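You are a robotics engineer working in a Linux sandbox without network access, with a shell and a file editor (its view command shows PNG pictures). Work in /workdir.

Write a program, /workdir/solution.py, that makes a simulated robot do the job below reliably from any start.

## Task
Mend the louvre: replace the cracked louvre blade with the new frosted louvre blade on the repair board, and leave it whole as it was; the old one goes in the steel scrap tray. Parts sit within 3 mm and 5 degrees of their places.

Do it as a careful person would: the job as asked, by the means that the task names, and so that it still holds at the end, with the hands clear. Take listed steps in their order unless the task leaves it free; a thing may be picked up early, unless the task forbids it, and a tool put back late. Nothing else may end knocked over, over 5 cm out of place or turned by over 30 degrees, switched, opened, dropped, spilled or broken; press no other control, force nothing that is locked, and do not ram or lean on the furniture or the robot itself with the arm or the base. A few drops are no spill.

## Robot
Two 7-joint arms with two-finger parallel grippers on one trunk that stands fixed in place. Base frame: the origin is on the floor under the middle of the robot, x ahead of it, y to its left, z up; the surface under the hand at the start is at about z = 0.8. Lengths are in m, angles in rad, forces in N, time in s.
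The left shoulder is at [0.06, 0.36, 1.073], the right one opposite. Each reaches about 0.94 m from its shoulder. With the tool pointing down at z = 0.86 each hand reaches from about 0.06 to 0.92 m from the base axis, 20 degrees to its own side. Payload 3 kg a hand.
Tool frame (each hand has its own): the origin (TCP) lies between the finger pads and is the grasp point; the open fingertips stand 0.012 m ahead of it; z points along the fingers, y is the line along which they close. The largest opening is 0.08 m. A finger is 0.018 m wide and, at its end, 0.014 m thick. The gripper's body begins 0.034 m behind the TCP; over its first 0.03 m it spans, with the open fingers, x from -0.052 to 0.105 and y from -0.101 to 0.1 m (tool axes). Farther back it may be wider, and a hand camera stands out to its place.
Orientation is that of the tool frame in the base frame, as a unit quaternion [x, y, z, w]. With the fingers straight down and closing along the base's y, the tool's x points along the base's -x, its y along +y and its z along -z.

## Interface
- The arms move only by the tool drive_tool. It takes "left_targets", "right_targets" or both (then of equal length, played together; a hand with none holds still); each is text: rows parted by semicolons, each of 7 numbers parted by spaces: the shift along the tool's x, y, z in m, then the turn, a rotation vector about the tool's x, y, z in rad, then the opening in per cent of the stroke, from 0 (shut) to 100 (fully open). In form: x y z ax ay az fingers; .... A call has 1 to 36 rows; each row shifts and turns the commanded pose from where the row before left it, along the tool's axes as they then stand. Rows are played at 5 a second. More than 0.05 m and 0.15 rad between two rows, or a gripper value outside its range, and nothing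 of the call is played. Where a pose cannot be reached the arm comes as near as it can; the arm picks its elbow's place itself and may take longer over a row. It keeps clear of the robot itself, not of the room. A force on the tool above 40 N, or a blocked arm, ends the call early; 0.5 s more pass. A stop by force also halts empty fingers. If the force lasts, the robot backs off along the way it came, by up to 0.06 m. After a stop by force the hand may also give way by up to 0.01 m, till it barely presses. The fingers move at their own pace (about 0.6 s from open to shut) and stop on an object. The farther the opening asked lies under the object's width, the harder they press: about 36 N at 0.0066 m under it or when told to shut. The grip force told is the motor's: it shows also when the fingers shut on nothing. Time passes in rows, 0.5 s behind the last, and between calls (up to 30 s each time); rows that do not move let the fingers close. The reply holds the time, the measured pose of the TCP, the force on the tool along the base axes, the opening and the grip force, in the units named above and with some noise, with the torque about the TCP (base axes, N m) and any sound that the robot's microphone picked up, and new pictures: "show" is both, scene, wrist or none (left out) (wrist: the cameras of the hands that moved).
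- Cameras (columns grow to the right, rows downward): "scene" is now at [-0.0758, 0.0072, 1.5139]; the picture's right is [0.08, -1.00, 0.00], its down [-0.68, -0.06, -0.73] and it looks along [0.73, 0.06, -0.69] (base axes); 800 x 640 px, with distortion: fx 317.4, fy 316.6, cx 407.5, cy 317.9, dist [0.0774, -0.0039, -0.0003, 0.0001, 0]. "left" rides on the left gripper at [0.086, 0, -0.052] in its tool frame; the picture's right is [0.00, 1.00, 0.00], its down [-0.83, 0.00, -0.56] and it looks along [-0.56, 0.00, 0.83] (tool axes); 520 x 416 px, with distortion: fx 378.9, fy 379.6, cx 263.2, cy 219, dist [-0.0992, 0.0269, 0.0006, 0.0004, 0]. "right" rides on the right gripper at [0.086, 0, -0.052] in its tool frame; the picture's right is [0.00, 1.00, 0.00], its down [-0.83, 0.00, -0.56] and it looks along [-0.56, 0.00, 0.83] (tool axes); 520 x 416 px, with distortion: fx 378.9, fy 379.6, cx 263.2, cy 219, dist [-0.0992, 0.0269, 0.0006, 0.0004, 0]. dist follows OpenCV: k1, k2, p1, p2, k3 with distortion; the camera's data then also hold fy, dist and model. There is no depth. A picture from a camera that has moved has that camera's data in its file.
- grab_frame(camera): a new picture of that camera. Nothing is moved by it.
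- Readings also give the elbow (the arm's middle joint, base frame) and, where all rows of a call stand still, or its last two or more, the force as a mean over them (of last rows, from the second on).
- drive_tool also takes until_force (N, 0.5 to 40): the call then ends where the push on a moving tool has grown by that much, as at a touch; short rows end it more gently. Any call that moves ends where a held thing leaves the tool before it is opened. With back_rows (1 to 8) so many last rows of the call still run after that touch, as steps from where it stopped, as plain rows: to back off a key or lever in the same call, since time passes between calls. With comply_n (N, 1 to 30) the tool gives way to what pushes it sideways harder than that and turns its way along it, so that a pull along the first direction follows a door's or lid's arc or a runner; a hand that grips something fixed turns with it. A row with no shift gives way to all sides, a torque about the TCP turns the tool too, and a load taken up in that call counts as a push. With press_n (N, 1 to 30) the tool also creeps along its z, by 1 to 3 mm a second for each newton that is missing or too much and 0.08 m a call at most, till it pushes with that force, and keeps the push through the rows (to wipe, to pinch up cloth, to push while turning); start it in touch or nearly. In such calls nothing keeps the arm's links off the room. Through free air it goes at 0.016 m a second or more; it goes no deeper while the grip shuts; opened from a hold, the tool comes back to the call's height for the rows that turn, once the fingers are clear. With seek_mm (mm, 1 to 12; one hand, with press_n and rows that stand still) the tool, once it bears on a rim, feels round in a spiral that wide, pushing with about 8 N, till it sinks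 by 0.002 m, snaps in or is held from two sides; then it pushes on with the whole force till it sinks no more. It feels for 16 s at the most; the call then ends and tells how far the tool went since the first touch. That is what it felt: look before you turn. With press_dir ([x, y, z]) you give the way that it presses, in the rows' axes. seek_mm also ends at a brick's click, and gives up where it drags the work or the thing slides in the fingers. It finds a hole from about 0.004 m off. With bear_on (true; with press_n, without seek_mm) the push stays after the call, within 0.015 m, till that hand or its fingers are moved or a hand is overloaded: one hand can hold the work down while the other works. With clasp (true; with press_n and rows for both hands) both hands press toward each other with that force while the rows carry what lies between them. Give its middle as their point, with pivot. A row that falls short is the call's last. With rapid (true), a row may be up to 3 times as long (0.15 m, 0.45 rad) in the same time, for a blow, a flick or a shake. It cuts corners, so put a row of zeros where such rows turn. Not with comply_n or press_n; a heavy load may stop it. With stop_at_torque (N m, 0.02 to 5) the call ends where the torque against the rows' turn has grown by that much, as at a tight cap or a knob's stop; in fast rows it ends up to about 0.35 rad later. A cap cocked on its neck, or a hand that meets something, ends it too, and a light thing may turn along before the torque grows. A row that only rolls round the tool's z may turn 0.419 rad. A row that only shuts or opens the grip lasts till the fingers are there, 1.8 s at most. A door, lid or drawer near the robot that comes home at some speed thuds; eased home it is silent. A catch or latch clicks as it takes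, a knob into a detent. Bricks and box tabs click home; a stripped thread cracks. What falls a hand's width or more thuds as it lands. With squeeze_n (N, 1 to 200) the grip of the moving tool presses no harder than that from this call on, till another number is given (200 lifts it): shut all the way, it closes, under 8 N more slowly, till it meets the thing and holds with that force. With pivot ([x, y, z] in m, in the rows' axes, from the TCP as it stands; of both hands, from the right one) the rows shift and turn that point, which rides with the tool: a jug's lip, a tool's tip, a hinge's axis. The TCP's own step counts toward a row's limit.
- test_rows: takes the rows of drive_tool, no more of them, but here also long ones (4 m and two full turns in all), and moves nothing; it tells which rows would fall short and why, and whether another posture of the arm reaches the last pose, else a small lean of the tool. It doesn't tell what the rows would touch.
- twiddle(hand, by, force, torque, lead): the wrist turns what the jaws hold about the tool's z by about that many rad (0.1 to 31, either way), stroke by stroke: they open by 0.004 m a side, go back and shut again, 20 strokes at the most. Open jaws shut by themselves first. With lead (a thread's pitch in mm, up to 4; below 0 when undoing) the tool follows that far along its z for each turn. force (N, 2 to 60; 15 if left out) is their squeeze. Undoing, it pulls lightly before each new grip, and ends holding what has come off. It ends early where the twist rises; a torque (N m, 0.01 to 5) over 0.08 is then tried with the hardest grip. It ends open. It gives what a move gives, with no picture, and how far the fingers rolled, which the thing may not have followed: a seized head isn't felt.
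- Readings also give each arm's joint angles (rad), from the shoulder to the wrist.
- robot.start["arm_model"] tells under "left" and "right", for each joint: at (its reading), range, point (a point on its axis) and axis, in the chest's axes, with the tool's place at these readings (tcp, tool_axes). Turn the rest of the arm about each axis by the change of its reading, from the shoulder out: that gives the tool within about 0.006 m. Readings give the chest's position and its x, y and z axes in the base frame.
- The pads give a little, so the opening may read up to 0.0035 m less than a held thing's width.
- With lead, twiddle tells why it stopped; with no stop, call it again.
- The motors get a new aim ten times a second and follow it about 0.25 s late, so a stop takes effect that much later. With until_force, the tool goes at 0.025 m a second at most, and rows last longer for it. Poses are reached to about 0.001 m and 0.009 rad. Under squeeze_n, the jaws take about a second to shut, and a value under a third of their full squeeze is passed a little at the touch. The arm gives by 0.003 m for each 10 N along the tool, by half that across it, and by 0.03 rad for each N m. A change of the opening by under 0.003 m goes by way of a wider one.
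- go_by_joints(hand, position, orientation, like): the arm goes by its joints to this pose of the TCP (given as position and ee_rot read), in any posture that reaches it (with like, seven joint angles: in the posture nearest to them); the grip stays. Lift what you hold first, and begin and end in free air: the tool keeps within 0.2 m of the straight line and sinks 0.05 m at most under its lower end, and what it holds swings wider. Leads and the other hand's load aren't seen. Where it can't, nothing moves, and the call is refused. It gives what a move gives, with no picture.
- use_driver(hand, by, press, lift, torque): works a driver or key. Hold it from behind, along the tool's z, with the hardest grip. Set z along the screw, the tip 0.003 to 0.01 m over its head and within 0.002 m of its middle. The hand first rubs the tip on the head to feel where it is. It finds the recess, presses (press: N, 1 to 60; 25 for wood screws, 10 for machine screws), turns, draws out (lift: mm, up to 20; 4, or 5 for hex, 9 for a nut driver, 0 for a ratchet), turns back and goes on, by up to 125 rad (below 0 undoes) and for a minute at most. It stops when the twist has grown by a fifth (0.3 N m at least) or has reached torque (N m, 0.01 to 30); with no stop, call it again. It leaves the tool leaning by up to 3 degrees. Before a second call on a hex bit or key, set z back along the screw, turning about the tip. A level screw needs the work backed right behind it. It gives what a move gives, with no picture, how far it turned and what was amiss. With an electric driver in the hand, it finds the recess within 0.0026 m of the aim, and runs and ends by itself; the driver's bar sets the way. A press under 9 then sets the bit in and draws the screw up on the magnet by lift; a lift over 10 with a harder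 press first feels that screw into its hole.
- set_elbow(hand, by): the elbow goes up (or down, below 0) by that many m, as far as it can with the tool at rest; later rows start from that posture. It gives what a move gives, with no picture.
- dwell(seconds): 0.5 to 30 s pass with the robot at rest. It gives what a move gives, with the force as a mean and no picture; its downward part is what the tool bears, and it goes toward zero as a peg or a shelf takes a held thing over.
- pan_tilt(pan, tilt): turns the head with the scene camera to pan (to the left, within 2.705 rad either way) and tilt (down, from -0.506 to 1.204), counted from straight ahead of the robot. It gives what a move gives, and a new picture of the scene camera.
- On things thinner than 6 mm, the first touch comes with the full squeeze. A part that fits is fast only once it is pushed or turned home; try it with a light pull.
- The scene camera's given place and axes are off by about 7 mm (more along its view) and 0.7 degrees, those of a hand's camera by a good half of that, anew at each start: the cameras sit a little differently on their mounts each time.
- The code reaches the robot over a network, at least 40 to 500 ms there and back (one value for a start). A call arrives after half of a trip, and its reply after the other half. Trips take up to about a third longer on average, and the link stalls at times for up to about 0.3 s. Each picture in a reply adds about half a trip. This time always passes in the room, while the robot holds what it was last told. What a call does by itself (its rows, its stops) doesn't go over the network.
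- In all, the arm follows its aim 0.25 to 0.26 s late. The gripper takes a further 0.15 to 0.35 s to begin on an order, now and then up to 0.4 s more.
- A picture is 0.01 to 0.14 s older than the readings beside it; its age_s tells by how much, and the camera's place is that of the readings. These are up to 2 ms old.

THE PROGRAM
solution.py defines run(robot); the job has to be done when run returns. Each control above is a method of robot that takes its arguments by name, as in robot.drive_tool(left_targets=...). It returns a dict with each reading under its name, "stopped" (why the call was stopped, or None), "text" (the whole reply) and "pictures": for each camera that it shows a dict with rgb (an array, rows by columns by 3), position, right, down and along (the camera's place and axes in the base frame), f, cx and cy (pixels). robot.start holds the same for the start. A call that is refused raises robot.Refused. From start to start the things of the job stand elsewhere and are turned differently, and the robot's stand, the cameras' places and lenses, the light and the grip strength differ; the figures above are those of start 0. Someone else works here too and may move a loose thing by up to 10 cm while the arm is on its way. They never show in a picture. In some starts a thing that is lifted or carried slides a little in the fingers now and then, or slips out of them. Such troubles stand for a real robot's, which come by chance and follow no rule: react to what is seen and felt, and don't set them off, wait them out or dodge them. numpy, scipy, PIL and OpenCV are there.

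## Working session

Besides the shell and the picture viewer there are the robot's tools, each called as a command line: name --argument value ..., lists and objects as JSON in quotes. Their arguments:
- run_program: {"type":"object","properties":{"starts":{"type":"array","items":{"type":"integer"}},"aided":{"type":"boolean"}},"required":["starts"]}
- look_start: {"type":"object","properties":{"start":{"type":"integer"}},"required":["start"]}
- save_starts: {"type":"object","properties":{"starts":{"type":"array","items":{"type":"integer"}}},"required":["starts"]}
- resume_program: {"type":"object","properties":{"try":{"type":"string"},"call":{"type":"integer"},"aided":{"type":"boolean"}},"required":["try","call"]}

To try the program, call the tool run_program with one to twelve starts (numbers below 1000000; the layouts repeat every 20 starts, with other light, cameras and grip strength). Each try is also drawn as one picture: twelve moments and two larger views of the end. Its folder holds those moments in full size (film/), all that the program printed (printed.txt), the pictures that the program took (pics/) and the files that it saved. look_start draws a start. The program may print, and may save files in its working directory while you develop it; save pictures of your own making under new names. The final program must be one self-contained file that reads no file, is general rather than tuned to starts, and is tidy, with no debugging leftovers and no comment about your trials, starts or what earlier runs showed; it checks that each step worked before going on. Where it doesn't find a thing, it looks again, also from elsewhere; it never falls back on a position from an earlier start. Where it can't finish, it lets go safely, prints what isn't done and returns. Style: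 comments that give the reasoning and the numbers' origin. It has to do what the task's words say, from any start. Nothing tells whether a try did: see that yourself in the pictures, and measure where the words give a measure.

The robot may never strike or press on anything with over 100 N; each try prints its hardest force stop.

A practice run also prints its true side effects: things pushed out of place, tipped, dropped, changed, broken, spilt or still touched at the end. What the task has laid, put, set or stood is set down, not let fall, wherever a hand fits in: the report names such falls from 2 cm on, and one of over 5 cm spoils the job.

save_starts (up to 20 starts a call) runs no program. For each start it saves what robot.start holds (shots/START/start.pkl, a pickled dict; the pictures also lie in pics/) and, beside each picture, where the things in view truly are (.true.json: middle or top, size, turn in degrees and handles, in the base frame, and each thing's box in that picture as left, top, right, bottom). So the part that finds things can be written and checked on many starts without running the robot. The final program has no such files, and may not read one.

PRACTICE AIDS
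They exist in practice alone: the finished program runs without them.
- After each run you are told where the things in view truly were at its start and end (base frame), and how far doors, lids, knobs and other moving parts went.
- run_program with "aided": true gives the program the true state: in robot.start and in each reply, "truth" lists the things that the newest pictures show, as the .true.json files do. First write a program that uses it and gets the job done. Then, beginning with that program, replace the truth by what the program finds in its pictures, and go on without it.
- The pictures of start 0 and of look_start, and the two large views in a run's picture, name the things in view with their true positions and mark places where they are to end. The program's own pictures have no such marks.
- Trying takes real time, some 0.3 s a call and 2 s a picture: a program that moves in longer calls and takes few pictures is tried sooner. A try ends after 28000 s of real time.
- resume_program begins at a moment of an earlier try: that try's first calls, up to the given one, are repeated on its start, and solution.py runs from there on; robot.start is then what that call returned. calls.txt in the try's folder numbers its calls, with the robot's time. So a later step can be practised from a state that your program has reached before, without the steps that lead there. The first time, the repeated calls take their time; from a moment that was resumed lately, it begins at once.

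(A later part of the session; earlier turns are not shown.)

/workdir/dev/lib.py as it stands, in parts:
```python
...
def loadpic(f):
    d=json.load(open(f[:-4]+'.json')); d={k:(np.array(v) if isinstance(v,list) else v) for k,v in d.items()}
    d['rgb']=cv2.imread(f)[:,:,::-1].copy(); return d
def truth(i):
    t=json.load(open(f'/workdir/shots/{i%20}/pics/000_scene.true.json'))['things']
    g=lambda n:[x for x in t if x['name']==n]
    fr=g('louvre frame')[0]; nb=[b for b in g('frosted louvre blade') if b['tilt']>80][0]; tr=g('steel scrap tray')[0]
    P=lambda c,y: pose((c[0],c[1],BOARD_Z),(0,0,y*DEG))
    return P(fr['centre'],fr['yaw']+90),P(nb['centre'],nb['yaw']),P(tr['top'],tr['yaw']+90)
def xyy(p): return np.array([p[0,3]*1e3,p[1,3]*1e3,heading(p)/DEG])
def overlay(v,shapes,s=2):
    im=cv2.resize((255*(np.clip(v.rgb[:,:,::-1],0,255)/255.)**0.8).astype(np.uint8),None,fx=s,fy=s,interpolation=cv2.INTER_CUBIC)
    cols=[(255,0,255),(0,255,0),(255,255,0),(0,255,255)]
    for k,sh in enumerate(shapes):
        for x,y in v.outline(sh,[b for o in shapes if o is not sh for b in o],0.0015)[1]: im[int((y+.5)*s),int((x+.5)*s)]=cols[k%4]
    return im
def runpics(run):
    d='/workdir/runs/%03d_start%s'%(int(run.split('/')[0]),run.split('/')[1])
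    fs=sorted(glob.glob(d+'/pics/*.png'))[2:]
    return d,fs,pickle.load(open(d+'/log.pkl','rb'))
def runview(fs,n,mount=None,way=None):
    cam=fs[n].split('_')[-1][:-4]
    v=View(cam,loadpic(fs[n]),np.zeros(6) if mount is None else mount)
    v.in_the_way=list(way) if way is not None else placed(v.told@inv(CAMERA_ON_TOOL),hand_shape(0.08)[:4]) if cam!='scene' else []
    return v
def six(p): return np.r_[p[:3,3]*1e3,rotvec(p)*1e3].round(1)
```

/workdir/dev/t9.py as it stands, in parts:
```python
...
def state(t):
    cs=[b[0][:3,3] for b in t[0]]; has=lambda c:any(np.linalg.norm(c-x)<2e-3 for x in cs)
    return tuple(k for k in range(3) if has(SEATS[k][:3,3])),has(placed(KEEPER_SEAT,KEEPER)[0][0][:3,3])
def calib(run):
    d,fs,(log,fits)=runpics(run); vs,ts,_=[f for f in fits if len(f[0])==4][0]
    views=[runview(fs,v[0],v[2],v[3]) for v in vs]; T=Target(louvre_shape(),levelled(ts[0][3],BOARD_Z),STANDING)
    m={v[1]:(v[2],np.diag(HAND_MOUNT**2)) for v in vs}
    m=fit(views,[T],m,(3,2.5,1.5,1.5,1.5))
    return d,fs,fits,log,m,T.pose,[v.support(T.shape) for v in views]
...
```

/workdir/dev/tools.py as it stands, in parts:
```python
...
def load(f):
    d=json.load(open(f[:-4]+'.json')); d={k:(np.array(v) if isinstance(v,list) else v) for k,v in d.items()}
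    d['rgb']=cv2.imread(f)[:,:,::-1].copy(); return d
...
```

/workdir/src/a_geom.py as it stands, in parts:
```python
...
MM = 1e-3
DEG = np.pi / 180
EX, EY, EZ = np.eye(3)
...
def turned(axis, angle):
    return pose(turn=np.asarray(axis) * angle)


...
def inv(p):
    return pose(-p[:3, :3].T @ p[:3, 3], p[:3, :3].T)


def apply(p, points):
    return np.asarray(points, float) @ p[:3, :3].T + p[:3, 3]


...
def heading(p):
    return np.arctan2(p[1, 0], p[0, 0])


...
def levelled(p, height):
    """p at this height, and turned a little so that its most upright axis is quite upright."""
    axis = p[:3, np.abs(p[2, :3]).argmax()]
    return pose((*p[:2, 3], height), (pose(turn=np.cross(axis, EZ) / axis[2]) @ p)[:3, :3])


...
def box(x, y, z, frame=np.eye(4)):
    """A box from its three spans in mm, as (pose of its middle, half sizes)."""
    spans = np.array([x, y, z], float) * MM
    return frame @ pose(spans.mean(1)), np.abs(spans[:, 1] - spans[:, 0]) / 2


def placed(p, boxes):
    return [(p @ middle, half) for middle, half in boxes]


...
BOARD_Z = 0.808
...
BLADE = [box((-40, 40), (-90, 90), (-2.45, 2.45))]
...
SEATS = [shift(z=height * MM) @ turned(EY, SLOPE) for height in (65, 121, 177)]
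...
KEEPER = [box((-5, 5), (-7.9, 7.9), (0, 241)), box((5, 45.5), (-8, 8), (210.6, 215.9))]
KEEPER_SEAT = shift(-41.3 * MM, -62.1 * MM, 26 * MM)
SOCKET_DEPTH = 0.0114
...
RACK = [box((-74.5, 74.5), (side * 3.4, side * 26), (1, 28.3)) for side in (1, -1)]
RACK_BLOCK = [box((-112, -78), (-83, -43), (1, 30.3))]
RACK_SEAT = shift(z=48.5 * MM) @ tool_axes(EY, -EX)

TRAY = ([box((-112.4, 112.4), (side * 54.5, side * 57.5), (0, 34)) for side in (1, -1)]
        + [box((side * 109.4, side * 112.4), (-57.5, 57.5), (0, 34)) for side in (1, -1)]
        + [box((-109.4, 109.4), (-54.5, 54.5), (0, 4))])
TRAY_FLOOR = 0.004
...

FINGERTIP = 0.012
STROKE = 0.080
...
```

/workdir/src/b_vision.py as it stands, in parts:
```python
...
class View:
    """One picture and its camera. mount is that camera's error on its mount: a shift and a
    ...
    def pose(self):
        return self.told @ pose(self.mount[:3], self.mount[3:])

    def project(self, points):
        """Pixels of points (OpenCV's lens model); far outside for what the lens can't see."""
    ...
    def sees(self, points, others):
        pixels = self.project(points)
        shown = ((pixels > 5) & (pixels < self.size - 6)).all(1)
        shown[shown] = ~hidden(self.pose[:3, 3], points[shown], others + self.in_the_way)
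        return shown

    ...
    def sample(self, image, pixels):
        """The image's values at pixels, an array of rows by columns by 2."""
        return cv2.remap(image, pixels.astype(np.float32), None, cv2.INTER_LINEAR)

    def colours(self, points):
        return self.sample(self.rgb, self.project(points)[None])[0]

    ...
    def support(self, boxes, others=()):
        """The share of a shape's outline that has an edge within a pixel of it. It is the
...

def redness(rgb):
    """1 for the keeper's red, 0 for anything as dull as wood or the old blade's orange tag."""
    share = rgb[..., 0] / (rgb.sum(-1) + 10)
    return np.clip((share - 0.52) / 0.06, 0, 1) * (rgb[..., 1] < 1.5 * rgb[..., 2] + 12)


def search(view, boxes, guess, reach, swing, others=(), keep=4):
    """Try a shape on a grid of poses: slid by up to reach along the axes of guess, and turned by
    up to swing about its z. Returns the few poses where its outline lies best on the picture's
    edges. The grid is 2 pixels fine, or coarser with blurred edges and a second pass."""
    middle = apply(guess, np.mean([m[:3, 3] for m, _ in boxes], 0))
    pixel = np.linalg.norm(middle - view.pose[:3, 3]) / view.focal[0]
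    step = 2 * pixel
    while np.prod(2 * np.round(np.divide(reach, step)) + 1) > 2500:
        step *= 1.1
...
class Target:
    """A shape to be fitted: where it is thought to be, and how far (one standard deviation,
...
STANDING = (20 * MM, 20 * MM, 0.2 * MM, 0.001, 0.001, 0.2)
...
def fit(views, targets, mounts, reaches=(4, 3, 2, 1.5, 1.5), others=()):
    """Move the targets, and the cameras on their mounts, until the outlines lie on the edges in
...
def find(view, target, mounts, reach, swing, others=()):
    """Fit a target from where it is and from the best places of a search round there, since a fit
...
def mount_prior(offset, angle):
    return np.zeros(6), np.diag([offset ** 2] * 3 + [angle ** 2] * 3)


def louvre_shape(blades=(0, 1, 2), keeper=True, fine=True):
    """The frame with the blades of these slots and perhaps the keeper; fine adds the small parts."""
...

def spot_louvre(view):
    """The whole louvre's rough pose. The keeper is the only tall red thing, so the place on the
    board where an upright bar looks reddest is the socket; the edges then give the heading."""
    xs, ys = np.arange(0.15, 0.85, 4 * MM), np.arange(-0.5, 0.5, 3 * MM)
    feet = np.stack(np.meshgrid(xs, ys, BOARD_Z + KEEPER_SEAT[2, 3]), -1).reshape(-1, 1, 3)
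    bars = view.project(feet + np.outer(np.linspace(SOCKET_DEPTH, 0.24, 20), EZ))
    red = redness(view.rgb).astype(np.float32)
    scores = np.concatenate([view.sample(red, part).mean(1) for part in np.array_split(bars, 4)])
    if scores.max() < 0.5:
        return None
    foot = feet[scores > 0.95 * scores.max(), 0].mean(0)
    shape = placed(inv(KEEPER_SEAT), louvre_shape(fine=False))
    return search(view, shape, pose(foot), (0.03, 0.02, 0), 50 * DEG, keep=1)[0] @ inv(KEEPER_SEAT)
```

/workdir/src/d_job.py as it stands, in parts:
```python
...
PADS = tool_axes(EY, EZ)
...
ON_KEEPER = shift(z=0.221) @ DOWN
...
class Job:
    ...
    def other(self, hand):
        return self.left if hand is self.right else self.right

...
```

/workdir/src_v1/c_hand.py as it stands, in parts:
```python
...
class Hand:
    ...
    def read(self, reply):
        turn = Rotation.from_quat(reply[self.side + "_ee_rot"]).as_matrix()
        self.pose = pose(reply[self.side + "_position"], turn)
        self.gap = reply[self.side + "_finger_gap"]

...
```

View /workdir/v/m.png

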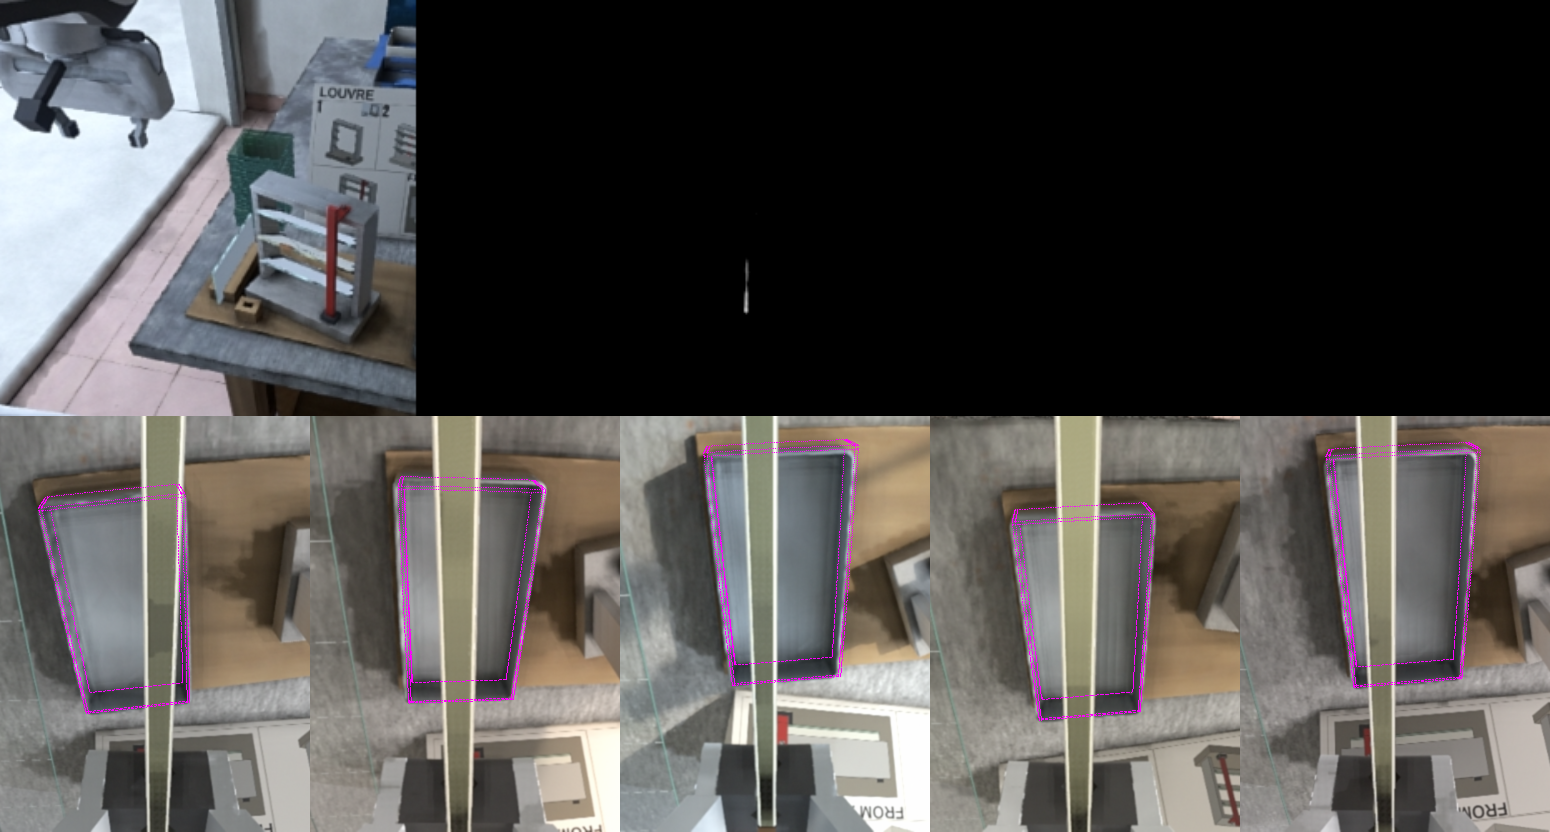

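save_starts --starts '[100,101,102,103,104,105,106,107,108,109,110,111,112,113,114,115,116,117,118,119]'

```text
shots/100: start.pkl, pics/000_scene.true.json, pics/000_right.true.json, pics/000_left.true.json
shots/101: start.pkl, pics/000_scene.true.json, pics/000_right.true.json, pics/000_left.true.json
shots/102: start.pkl, pics/000_scene.true.json, pics/000_right.true.json, pics/000_left.true.json
shots/103: start.pkl, pics/000_scene.true.json, pics/000_right.true.json, pics/000_left.true.json
shots/104: start.pkl, pics/000_scene.true.json, pics/000_right.true.json, pics/000_left.true.json
shots/105: start.pkl, pics/000_scene.true.json, pics/000_right.true.json, pics/000_left.true.json
shots/106: start.pkl, pics/000_scene.true.json, pics/000_right.true.json, pics/000_left.true.json
shots/107: start.pkl, pics/000_scene.true.json, pics/000_right.true.json, pics/000_left.true.json
shots/108: start.pkl, pics/000_scene.true.json, pics/000_right.true.json, pics/000_left.true.json
shots/109: start.pkl, pics/000_scene.true.json, pics/000_right.true.json, pics/000_left.true.json
shots/110: start.pkl, pics/000_scene.true.json, pics/000_right.true.json, pics/000_left.true.json
shots/111: start.pkl, pics/000_scene.true.json, pics/000_right.true.json, pics/000_left.true.json
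shots/112: start.pkl, pics/000_scene.true.json, pics/000_right.true.json, pics/000_left.true.json
shots/113: start.pkl, pics/000_scene.true.json, pics/000_right.true.json, pics/000_left.true.json
shots/114: start.pkl, pics/000_scene.true.json, pics/000_right.true.json, pics/000_left.true.json
shots/115: start.pkl, pics/000_scene.true.json, pics/000_right.true.json, pics/000_left.true.json
shots/116: start.pkl, pics/000_scene.true.json, pics/000_right.true.json, pics/000_left.true.json
shots/117: start.pkl, pics/000_scene.true.json, pics/000_right.true.json, pics/000_left.true.json
shots/118: start.pkl, pics/000_scene.true.json, pics/000_right.true.json, pics/000_left.true.json
shots/119: start.pkl, pics/000_scene.true.json, pics/000_right.true.json, pics/000_left.true.json
```

```bash
cd /workdir && python3 - <<'EOF'
s=open('src/b_vision.py').read()
old=s[s.index('def redness'):s.index('def search')]
new='''def redness(rgb):
    """0.2 to 0.45 on the keeper under any cast; 0 on grey, wood and orange, where green exceeds blue."""
    r, g, b = np.moveaxis(rgb, -1, 0)
    return np.maximum(r - g - np.abs(g - b), 0) / (r + g + b + 10)


def warmth(rgb):
    """About 0.25 on wood and 0 on steel, give or take 0.08 for the camera's cast."""
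    return (rgb[..., 0] - rgb[..., 2]) / (rgb.sum(-1) + 10)


'''
s=s.replace(old,new)
old=s[s.index('def spot_louvre'):]
new='''def spot_louvre(view):
    """The whole louvre's rough pose, or None. The keeper is the only tall red bar, so the socket is
    where an upright line is much redder than those beside it; the edges then give the heading."""
    xs, ys = np.arange(0.15, 0.85, 4 * MM), np.arange(-0.5, 0.5, 3 * MM)
    feet = np.stack(np.meshgrid(xs, ys, BOARD_Z + KEEPER_SEAT[2, 3]), -1).reshape(-1, 1, 3)
    bars = view.project(feet + np.outer(np.linspace(SOCKET_DEPTH, 0.24, 20), EZ))
    red = redness(view.rgb)
    ridge = np.clip(red - np.maximum(np.roll(red, 8, 1), np.roll(red, -8, 1)), 0, 0.15) / 0.15
    scores = np.concatenate([view.sample(ridge, part).mean(1) for part in np.array_split(bars, 4)])
    if scores.max() < 0.4:
        return None
    foot = feet[scores > 0.95 * scores.max(), 0].mean(0)
    shape = placed(inv(KEEPER_SEAT), louvre_shape(fine=False))
    return search(view, shape, pose(foot), (0.03, 0.02, 0), 50 * DEG, keep=1)[0] @ inv(KEEPER_SEAT)
'''
s=s.replace(old,new)
open('src/b_vision.py','w').write(s)
EOF
cd dev; cat > t12.py <<'EOF'
from lib import *
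import lib
src=open('/workdir/src/b_vision.py').read(); exec(src[src.index('def spot_louvre'):].replace("    if scores.max()","    SC.append(scores.max())\n    if scores.max()"),lib.__dict__); lib.SC=[]
fs=sorted(glob.glob('/workdir/shots/*/pics/000_scene.png')+glob.glob('/workdir/runs/0[01][089]*/pics/000_scene.png')); E=[]
for f in fs[int(sys.argv[1])::2]:
    i=int(f.split('/')[3].split('start')[-1]); fr,rk,tr=truth(i); V=View('scene',loadpic(f),np.zeros(6)); g=lib.spot_louvre(V)
    if g is None: print(i,'none',lib.SC[-1]); continue
    r=search(V,RACK+RACK_BLOCK+placed(RACK_SEAT,BLADE),pose(g[:3,3]+(0,.2,0)),(.12,.10,0),15*DEG,placed(g,louvre_shape(fine=False)),1)[0]
    e=np.r_[lib.SC[-1],xyy(g)-xyy(fr),xyy(r)-xyy(rk)]; E.append(e)
    if e[0]<0.75 or np.abs(e[[1,2,4,5]]).max()>25 or np.abs(e[[3,6]]).max()>4: print(i,e)
print(len(E),np.abs(E).max(0),np.min(E,0)[0],np.std(E,0))
EOF
export OMP_NUM_THREADS=1; python3 t12.py 0 > /tmp/a.txt & python3 t12.py 1; wait; cat /tmp/a.txt
```

```text
25 [ 1.   23.14 17.57  1.96 17.27 16.46  3.  ] 0.9674195051193237 [0.01 9.5  7.61 0.98 7.26 8.69 0.88]
16 [ 1.    4.43 20.29 -2.16  7.8  26.55 -0.5 ]
25 [ 1.   22.72 20.29  2.71 19.48 26.55  2.  ] 0.9628098607063293 [0.01 8.48 7.74 0.96 9.42 9.42 0.68]
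```

```bash
cd /workdir && cat >> src/b_vision.py <<'EOF'


def spot_tray(view, guess, mounts, others):
    """The tray's pose within 12 cm of guess, or None. Its steel hardly stands out from the bench and
    the board's edges mimic its sides, so places with wood where its floor would be are ruled out."""
    floor = np.array([(x, y, TRAY_FLOOR) for x in np.linspace(-0.1, 0.1, 15) for y in np.linspace(-0.045, 0.045, 7)])
    for start in search(view, TRAY, guess, (0.12, 0.12, 0), 25 * DEG, others, keep=8):
        tray = Target(TRAY, start, STANDING)
        fit([view], [tray], mounts, others=others)
        points = apply(tray.pose, floor)
        points = points[view.sees(points, others)]
        if len(points) > 40 and np.mean(warmth(view.colours(points)) > 0.15) < 0.1 \
                and view.support(tray.shape, others) > 0.2:
            return tray.pose
    return None
EOF
cd dev; cat > t13.py <<'EOF'
from t9 import *
for run,n in [('8/0',3),('8/0',8),('8/10',3),('8/10',8),('8/14',3),('8/15',3),('9/21',7),('9/22',7),('9/30',7),('9/34',7),('9/35',7)][int(sys.argv[1])::2]:
    d,fs,(log,fits)=runpics(run); fr,rk,tr=truth(int(run.split('/')[1]))
    f=[f for f in fits if f[0][0][0]==n][-1]; v=f[0][0]; m={'right':(v[2],mount_prior(.2*MM,.0007)[1])}; V=runview(fs,n,v[2],v[3]); oth=f[2]; t0=time.time()
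    p=spot_tray(V,pose(fr[:3,3]*[1,1,0]+(0,-.235,BOARD_Z)),m,oth)
    if p is None: print(run,n,'none'); continue
    w=warmth(V.colours(apply(tr,[(0,.03,.004),(0,-.03,.004),(0,.07,0),(-.09,.09,0)])))
    print(run,n,xyy(p)-xyy(tr),round(V.support(placed(p,TRAY),oth),2),w,'%.1f'%(time.time()-t0))
EOF
export OMP_NUM_THREADS=1; python3 t13.py 0 > /tmp/a.txt & python3 t13.py 1; wait; cat /tmp/a.txt
```

```text
8/0 8 [ 0.57 -4.21 -0.05] 0.46 [ 0.01 -0.02  0.09  0.19] 3.9
8/10 8 [0.62 1.5  0.46] 0.64 [-0.02 -0.03  0.11  0.16] 3.6
8/15 3 [ 6.31 -0.84 -0.68] 0.47 [-0.01 -0.02  0.05  0.18] 4.0
9/22 7 none
9/34 7 [ 0.79 -1.73 -0.51] 0.47 [-0.05 -0.01  0.17  0.14] 3.7
8/0 3 [ 0.4  -8.07 -0.25] 0.64 [-0.   -0.02  0.16  0.19] 3.6
8/10 3 [-5.88 -2.43  0.84] 0.59 [-0.03 -0.03  0.15  0.15] 3.6
8/14 3 [ 2.63 -9.04 -0.34] 0.43 [ 0.   -0.    0.22  0.2 ] 4.5
9/21 7 [2.36 0.78 0.59] 0.47 [-0.01  0.1   0.14  0.17] 4.1
9/30 7 none
9/35 7 [ 0.86 -1.16 -0.27] 0.47 [ 0.01 -0.01  0.03  0.18] 3.7
```

```bash
cd /workdir/dev && cat > t14.py <<'EOF'
from t9 import *
ims=[]
for run,n in [('8/0',3),('8/10',3),('8/14',3),('8/15',3),('9/30',7),('9/22',7)]:
    d,fs,_=runpics(run); V=runview(fs,n); c=V.project(truth(int(run[2:]))[2][:3,3]).astype(int); y=max(0,c[1]-145)
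    ims.append(overlay(V,[],2.2)[int(y*2.2):int(y*2.2)+620,int((c[0]-105)*2.2):int((c[0]-105)*2.2)+470])
cv2.imwrite('../v/m.png',np.vstack([np.hstack(ims[:3]),np.hstack(ims[3:])]))
EOF
OMP_NUM_THREADS=1 python3 t14.py; grep -o '"name": "steel scrap tray"[^}]*' ../shots/0/pics/000_scene.true.json | head -3; python3 -c "
import json
for t in json.load(open('/workdir/shots/1/pics/000_scene.true.json'))['things']:
    if 'tray' in t['name'] or 'board' in t['name']: print(t)"
```

```text
"name": "steel scrap tray", "top": [0.533, -0.09, 0.813], "size": [0.109, 0.219], "yaw": -91.0
{'name': 'steel scrap tray', 'top': [0.465, -0.276, 0.813], 'size': [0.109, 0.219], 'yaw': -88.0}
```

View /workdir/v/m.png

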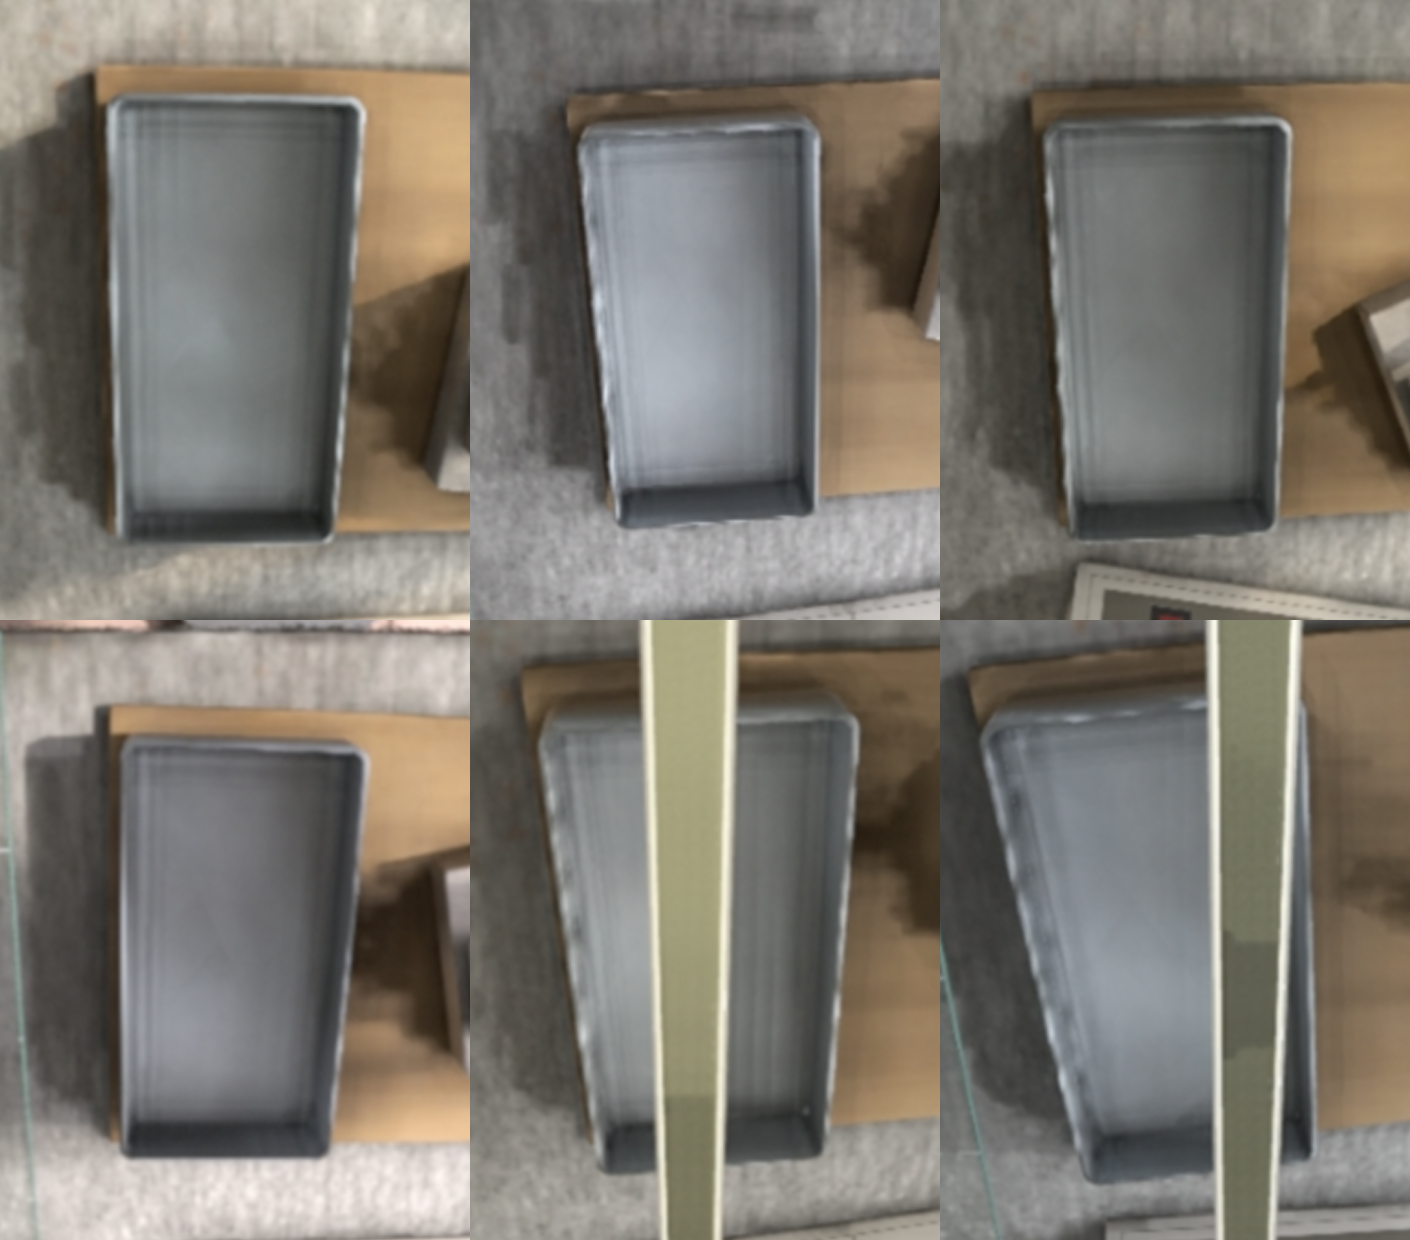

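```bash
cd /workdir && python3 - <<'EOF'
s=open('src/b_vision.py').read()
s=s[:s.index('def spot_tray')]+'''def spot_tray(view, guess, others):
    """The tray's pose near guess, or None. Its glinting steel gives poor edges, but it is grey with
    wood round it. So the picture's warmth is laid out on the plane of the rim, and the rim is put
    where the band just outside it is warmest against the inside."""
    cell, half_length, half_width, height = 1.5 * MM, *TRAY_SIZE
    ticks = np.arange(-170, 171) * cell
    offsets = np.stack(np.meshgrid(ticks, ticks, [height], indexing="ij"), -1)[:, :, 0]
    grid = offsets + guess[:3, 3]
    shown = view.sees(grid.reshape(-1, 3), others).reshape(grid.shape[:2]).astype(np.float32)
    warm = view.sample(warmth(view.rgb), view.project(grid))
    warm = (warm - np.percentile(warm[shown > 0], 30)) * shown
    best = (0.04, None)
    for angle in np.arange(-30, 30.1) * DEG:
        local = np.abs(apply(turned(EZ, -angle), offsets[70:-70, 70:-70]))
        beyond = np.maximum(local[..., 0] - half_length, local[..., 1] - half_width)
        band = np.abs(beyond) < 6 * MM
        outside, inside = band & (beyond > 0), (beyond <= 0) * (1 + 8 * band)
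        weights = (outside / outside.sum() - inside / inside.sum()).astype(np.float32)
        scores = cv2.filter2D(warm, -1, weights, borderType=cv2.BORDER_CONSTANT)[70:-70, 70:-70]
        if scores.max() > best[0]:
            x, y, _ = grid[70:-70, 70:-70].reshape(-1, 3)[scores.argmax()]
            best = scores.max(), pose((x, y, BOARD_Z), angle * EZ)
    return best[1]
'''
open('src/b_vision.py','w').write(s)
s=open('src/a_geom.py').read()
old=s[s.index('TRAY = ('):s.index('FINGERTIP =')]
new='''# The tray: half its outer length and width, and its height; its walls are 3 mm thick.
TRAY_SIZE = (0.1125, 0.0575, 0.035)
TRAY_FLOOR = 0.005
TRAY = ([box((-112.5, 112.5), (side * 54.5, side * 57.5), (1, 35)) for side in (1, -1)]
        + [box((side * 109.5, side * 112.5), (-57.5, 57.5), (1, 35)) for side in (1, -1)])
TRAY_HALF_WIDTH = 0.0545

'''
open('src/a_geom.py','w').write(s.replace(old,new))
EOF
cd dev; cat > t13.py <<'EOF'
from t9 import *
import lib
src=open('/workdir/src/b_vision.py').read(); exec(src[src.index('def spot_tray'):].replace("return best[1]","return best").replace("(0.04,","(0,"),lib.__dict__)
for run,n in [('8/0',3),('8/0',8),('8/10',3),('8/10',8),('9/21',7),('9/22',7),('9/30',7),('9/34',7),('9/35',7),('8/14',3),('8/15',3)][int(sys.argv[1])::2]:
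    d,fs,(log,fits)=runpics(run); fr,rk,tr=truth(int(run.split('/')[1]))
    f=[f for f in fits if f[0][0][0]==n][-1]; v=f[0][0]; mt=[u[2] for g in fits for u in g[0] if u[1]=='right'][-1]; V=runview(fs,n,mt,v[3]); oth=f[2]; t0=time.time()
    g=pose(fr[:3,3]*[1,1,0]+(0,-.235,BOARD_Z)); s,p=lib.spot_tray(V,g,oth); t1=time.time()
    s2,p2=lib.spot_tray(V,g,oth+placed(tr,[box((-112,112),(-57,57),(0,40))]))
    print(run,n,xyy(p)-xyy(tr),round(s,3),'without',round(s2,3),'%.1f'%(t1-t0))
EOF
export OMP_NUM_THREADS=1; python3 t13.py 0 > /tmp/a.txt & python3 t13.py 1; wait; cat /tmp/a.txt
```

```text
8/0 8 [-1.5  1.   0. ] 0.12 without 0.093 1.9
8/10 8 [-2.5  2.   0. ] 0.097 without 0.076 2.1
9/22 7 [-4.  2. -1.] 0.071 without 0.053 2.1
9/34 7 [-2.   1.5  0. ] 0.118 without 0.08 2.0
8/14 3 [-2.   1.5  0. ] 0.129 without 0.097 2.3
8/0 3 [-0.  1.  0.] 0.14 without 0.099 2.0
8/10 3 [-4.  2.  0.] 0.103 without 0.079 2.1
9/21 7 [-4.  0.  0.] 0.102 without 0.083 2.2
9/30 7 [-4.  2.  0.] 0.091 without 0.067 2.0
9/35 7 [-2.   1.5  0. ] 0.102 without 0.085 2.0
8/15 3 [-3.5  1.5  0. ] 0.129 without 0.098 2.1
```

```bash
cd /workdir && cat >> src/b_vision.py <<'EOF'


def fit_held(own, across, louvre, part, mounts, others):
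    """Fit the louvre and a part in the fingers to a view from that hand and one from the other.
    part.guess is the pads' frame. Returns how well the part is borne out in the second view."""
    # The arms' readings disagree by 1 to 2 mm, so the other camera lines itself up on the louvre.
    loose = {**mounts, across.camera: (mounts[across.camera][0], mount_prior(2 * MM, 0.003)[1])}
    fit([own, across], [louvre], loose, others=others + part.shape)
    lined_up = {across.camera: (across.mount, mounts[across.camera][1])}
    find(across, part, lined_up, (0.02, 0.035, 0), 15 * DEG, louvre.shape + others)
    part.guess = part.guess @ levelled(inv(part.guess) @ part.pose, 0)
    fit([own, across], [louvre, part], {**loose, across.camera: (across.mount, loose[across.camera][1])}, others=others)
    return across.support(part.shape, louvre.shape + others)
EOF
cd dev; cat > t15.py <<'EOF'
from t9 import *
HELD=(4*MM,4*MM,0.7*MM,0.006,0.006,0.06); rng=np.random.default_rng(1)
for run in sys.argv[1:]:
    d,fs,fits,log,m,L,sup=calib(run)
    for f in [f for f in fits if len(f[0])==2 and len(f[1])==2 and len(f[1][0][0])>=20]:
        vs,(lt,pt),oth=f; kp=len(pt[0])==2; pads=pt[1]
        if abs(pads[:3,3]-(loadpic(fs[vs[0][0]])['position'])).max()>0.11: continue
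        shape=KEEPER if kp else BLADE; nom=levelled(pt[0][0][0]@inv(shape[0][0]),0)
        if kp: nom=inv(PADS)@inv(ON_KEEPER)
        res=[]
        for k in range(3):
            dist=np.eye(4) if k==0 else pose((rng.uniform(-.01,.01),rng.uniform(-.012,.02),0),(0,0,rng.uniform(-.2,.2)))
            own,ac=[runview(fs,v[0],m[v[1]][0],v[3]) for v in vs]; lou=Target(louvre_shape(*state(lt)),L,STANDING); part=Target(placed(dist@nom,shape),pads,HELD); t0=time.time()
            s=fit_held(own,ac,lou,part,m,list(oth)); P=part.pose@dist@nom
            rel=inv(lou.pose@(KEEPER_SEAT if kp else SEATS[1]))@P
            res.append(str(six(rel) if k==0 else (six(rel)-r0)[[0,2 if kp else 1]])+' %.2f'%s)
            if k==0: r0=six(rel); res.append('own %.2f in-pads %s'%(own.support(part.shape,lou.shape),six(inv(pads)@part.pose)))
        print(run,vs[0][0],'K' if kp else 'B',*res,'%.0fs'%(time.time()-t0))
EOF
export OMP_NUM_THREADS=1; python3 t15.py 9/21 9/35 > /tmp/a.txt & python3 t15.py 9/30 9/34; wait; cat /tmp/a.txt
```

```text
9/30 9 K [-19.9  -2.2  31.8  -4.7   4.6   5.3] 0.89 own 0.89 in-pads [1.8 1.2 2.4 4.4 0.7 3.1] [0. 0.] 0.89 [0. 0.] 0.89 2s
9/30 11 K [ 1.4  0.9 16.9 10.2 -2.8 15.7] 0.89 own 0.53 in-pads [ 2.3 -0.6  1.1 12.6 -1.1  3.1] [0. 0.] 0.90 [0. 0.] 0.89 1s
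9/30 13 K [ 0.5 -0.2  0.9  8.3 -2.4  7.8] 0.88 own 0.42 in-pads [ 1.8  0.3  1.3 10.7 -1.1  5.1] [ 0.  -0.1] 0.88 [0. 0.] 0.89 1s
9/30 18 B [-85.2  -2.    5.7   1.2   7.7   5.9] 0.93 own 0.64 in-pads [ 2.1  1.4  0.3 -3.4  7.8 -5.3] [0. 0.] 0.94 [0. 0.] 0.93 1s
9/30 20 B [-74.8   0.9   1.6   2.3 -11.2   6.7] 0.97 own 0.62 in-pads [-1.   0.6  0.6 -2.1  7.1  5. ] [0. 0.] 0.97 [ 0.1 -0.2] 0.97 1s
9/30 25 K [-25.6   2.7  10.9   7.1  22.3  -7.9] 0.90 own 0.67 in-pads [ 2.5 21.2  1.1  6.1  1.2 14.5] [0. 0.] 0.89 [0. 0.] 0.89 2s
9/34 9 K [-21.4   2.3  30.7  -1.4  -0.1   1.2] 0.85 own 0.89 in-pads [ 0.  -0.4  1.2 -2.3 -0.1 -4. ] [0.1 0. ] 0.85 [0.  0.1] 0.85 2s
9/34 11 K [ 1.7  0.7 16.8  0.6  1.7 -6.5] 0.88 own 0.81 in-pads [ 0.8 -0.1  1.   0.1 -0.7 -0.4] [0. 0.] 0.88 [0. 0.] 0.87 1s
9/34 13 K [  2.3   1.   12.5  -2.6  -7.1 -25.6] 0.86 own 0.82 in-pads [ 0.8 -0.3  1.1  0.6 -0.3 -1.8] [0. 0.] 0.86 [0. 0.] 0.86 1s
9/21 9 K [-17.9  -2.1  17.9  -6.7  -3.7   9. ] 0.91 own 0.69 in-pads [ 0.4 12.2  0.4 -0.3 -1.2  1.2] [0. 0.] 0.91 [0. 0.] 0.91 2s
9/21 11 K [ 1.2 -0.6 16.7 -7.7 -2.8  7.9] 0.95 own 0.67 in-pads [ 0.2 11.8  0.6 -1.2 -0.2  2. ] [0. 0.] 0.95 [0. 0.] 0.95 1s
9/21 13 K [ 0.7 -1.1  0.1 -6.7 -3.7 -7.6] 0.91 own 0.34 in-pads [ 0.3 12.   0.4  0.4 -1.3  5.2] [0. 0.] 0.91 [0. 0.] 0.91 1s
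9/21 18 B [-82.2   1.8   2.8   4.9  14.    8.5] 0.94 own 0.88 in-pads [-0.8  6.6 -0.7 -5.3 -2.2  7.2] [-1.5 -0.8] 0.93 [-1.5 -0.9] 0.93 1s
9/21 20 B [-73.9   0.2   1.3   3.8   3.3  -2.3] 0.97 own 0.86 in-pads [-0.4  1.6 -0.5 -5.5 -1.6  1.6] [0.1 0. ] 0.97 [0.1 0. ] 0.96 1s
9/21 25 K [-18.5   1.6  28.5   3.5   1.9  -1.5] 0.98 own 0.93 in-pads [ 0.4  0.3  0.3 -2.2 -1.7 -3.7] [0.1 0. ] 0.98 [0. 0.] 0.98 1s
9/21 27 K [-0.1  1.4 15.9  4.2  0.7 -8.2] 0.84 own 0.92 in-pads [ 0.3  0.3  0.7 -1.2 -1.3 -5. ] [0. 0.] 0.84 [0. 0.] 0.84 1s
9/21 29 K [ 0.   0.5 10.4  4.6 -0.1 -9.2] 0.75 own 0.93 in-pads [ -0.  -10.    0.6  -0.8  -0.8  -5.5] [  0.  -10.1] 0.69 [0.1 4. ] 0.87 1s
9/35 9 K [-17.8   1.6  29.5   9.7  -1.8  -5.5] 0.82 own 0.87 in-pads [ 0.2 -0.3  2.2  3.   0.1  5.3] [0. 0.] 0.83 [0.1 0. ] 0.84 1s
9/35 11 K [  2.2   1.8  14.9   8.8  -6.9 -14.5] 0.87 own 0.84 in-pads [-0.1 -0.1  2.2  2.7  1.1  5.8] [ 0.  -0.1] 0.87 [0. 0.] 0.86 1s
9/35 13 K [  0.1   0.4   9.4  -1.    4.  -32.6] 0.84 own 0.91 in-pads [ 0.4 -0.2  2.4  0.9  0.2 19.1] [0. 0.] 0.86 [ 17.2 -29.5] 0.82 1s
```

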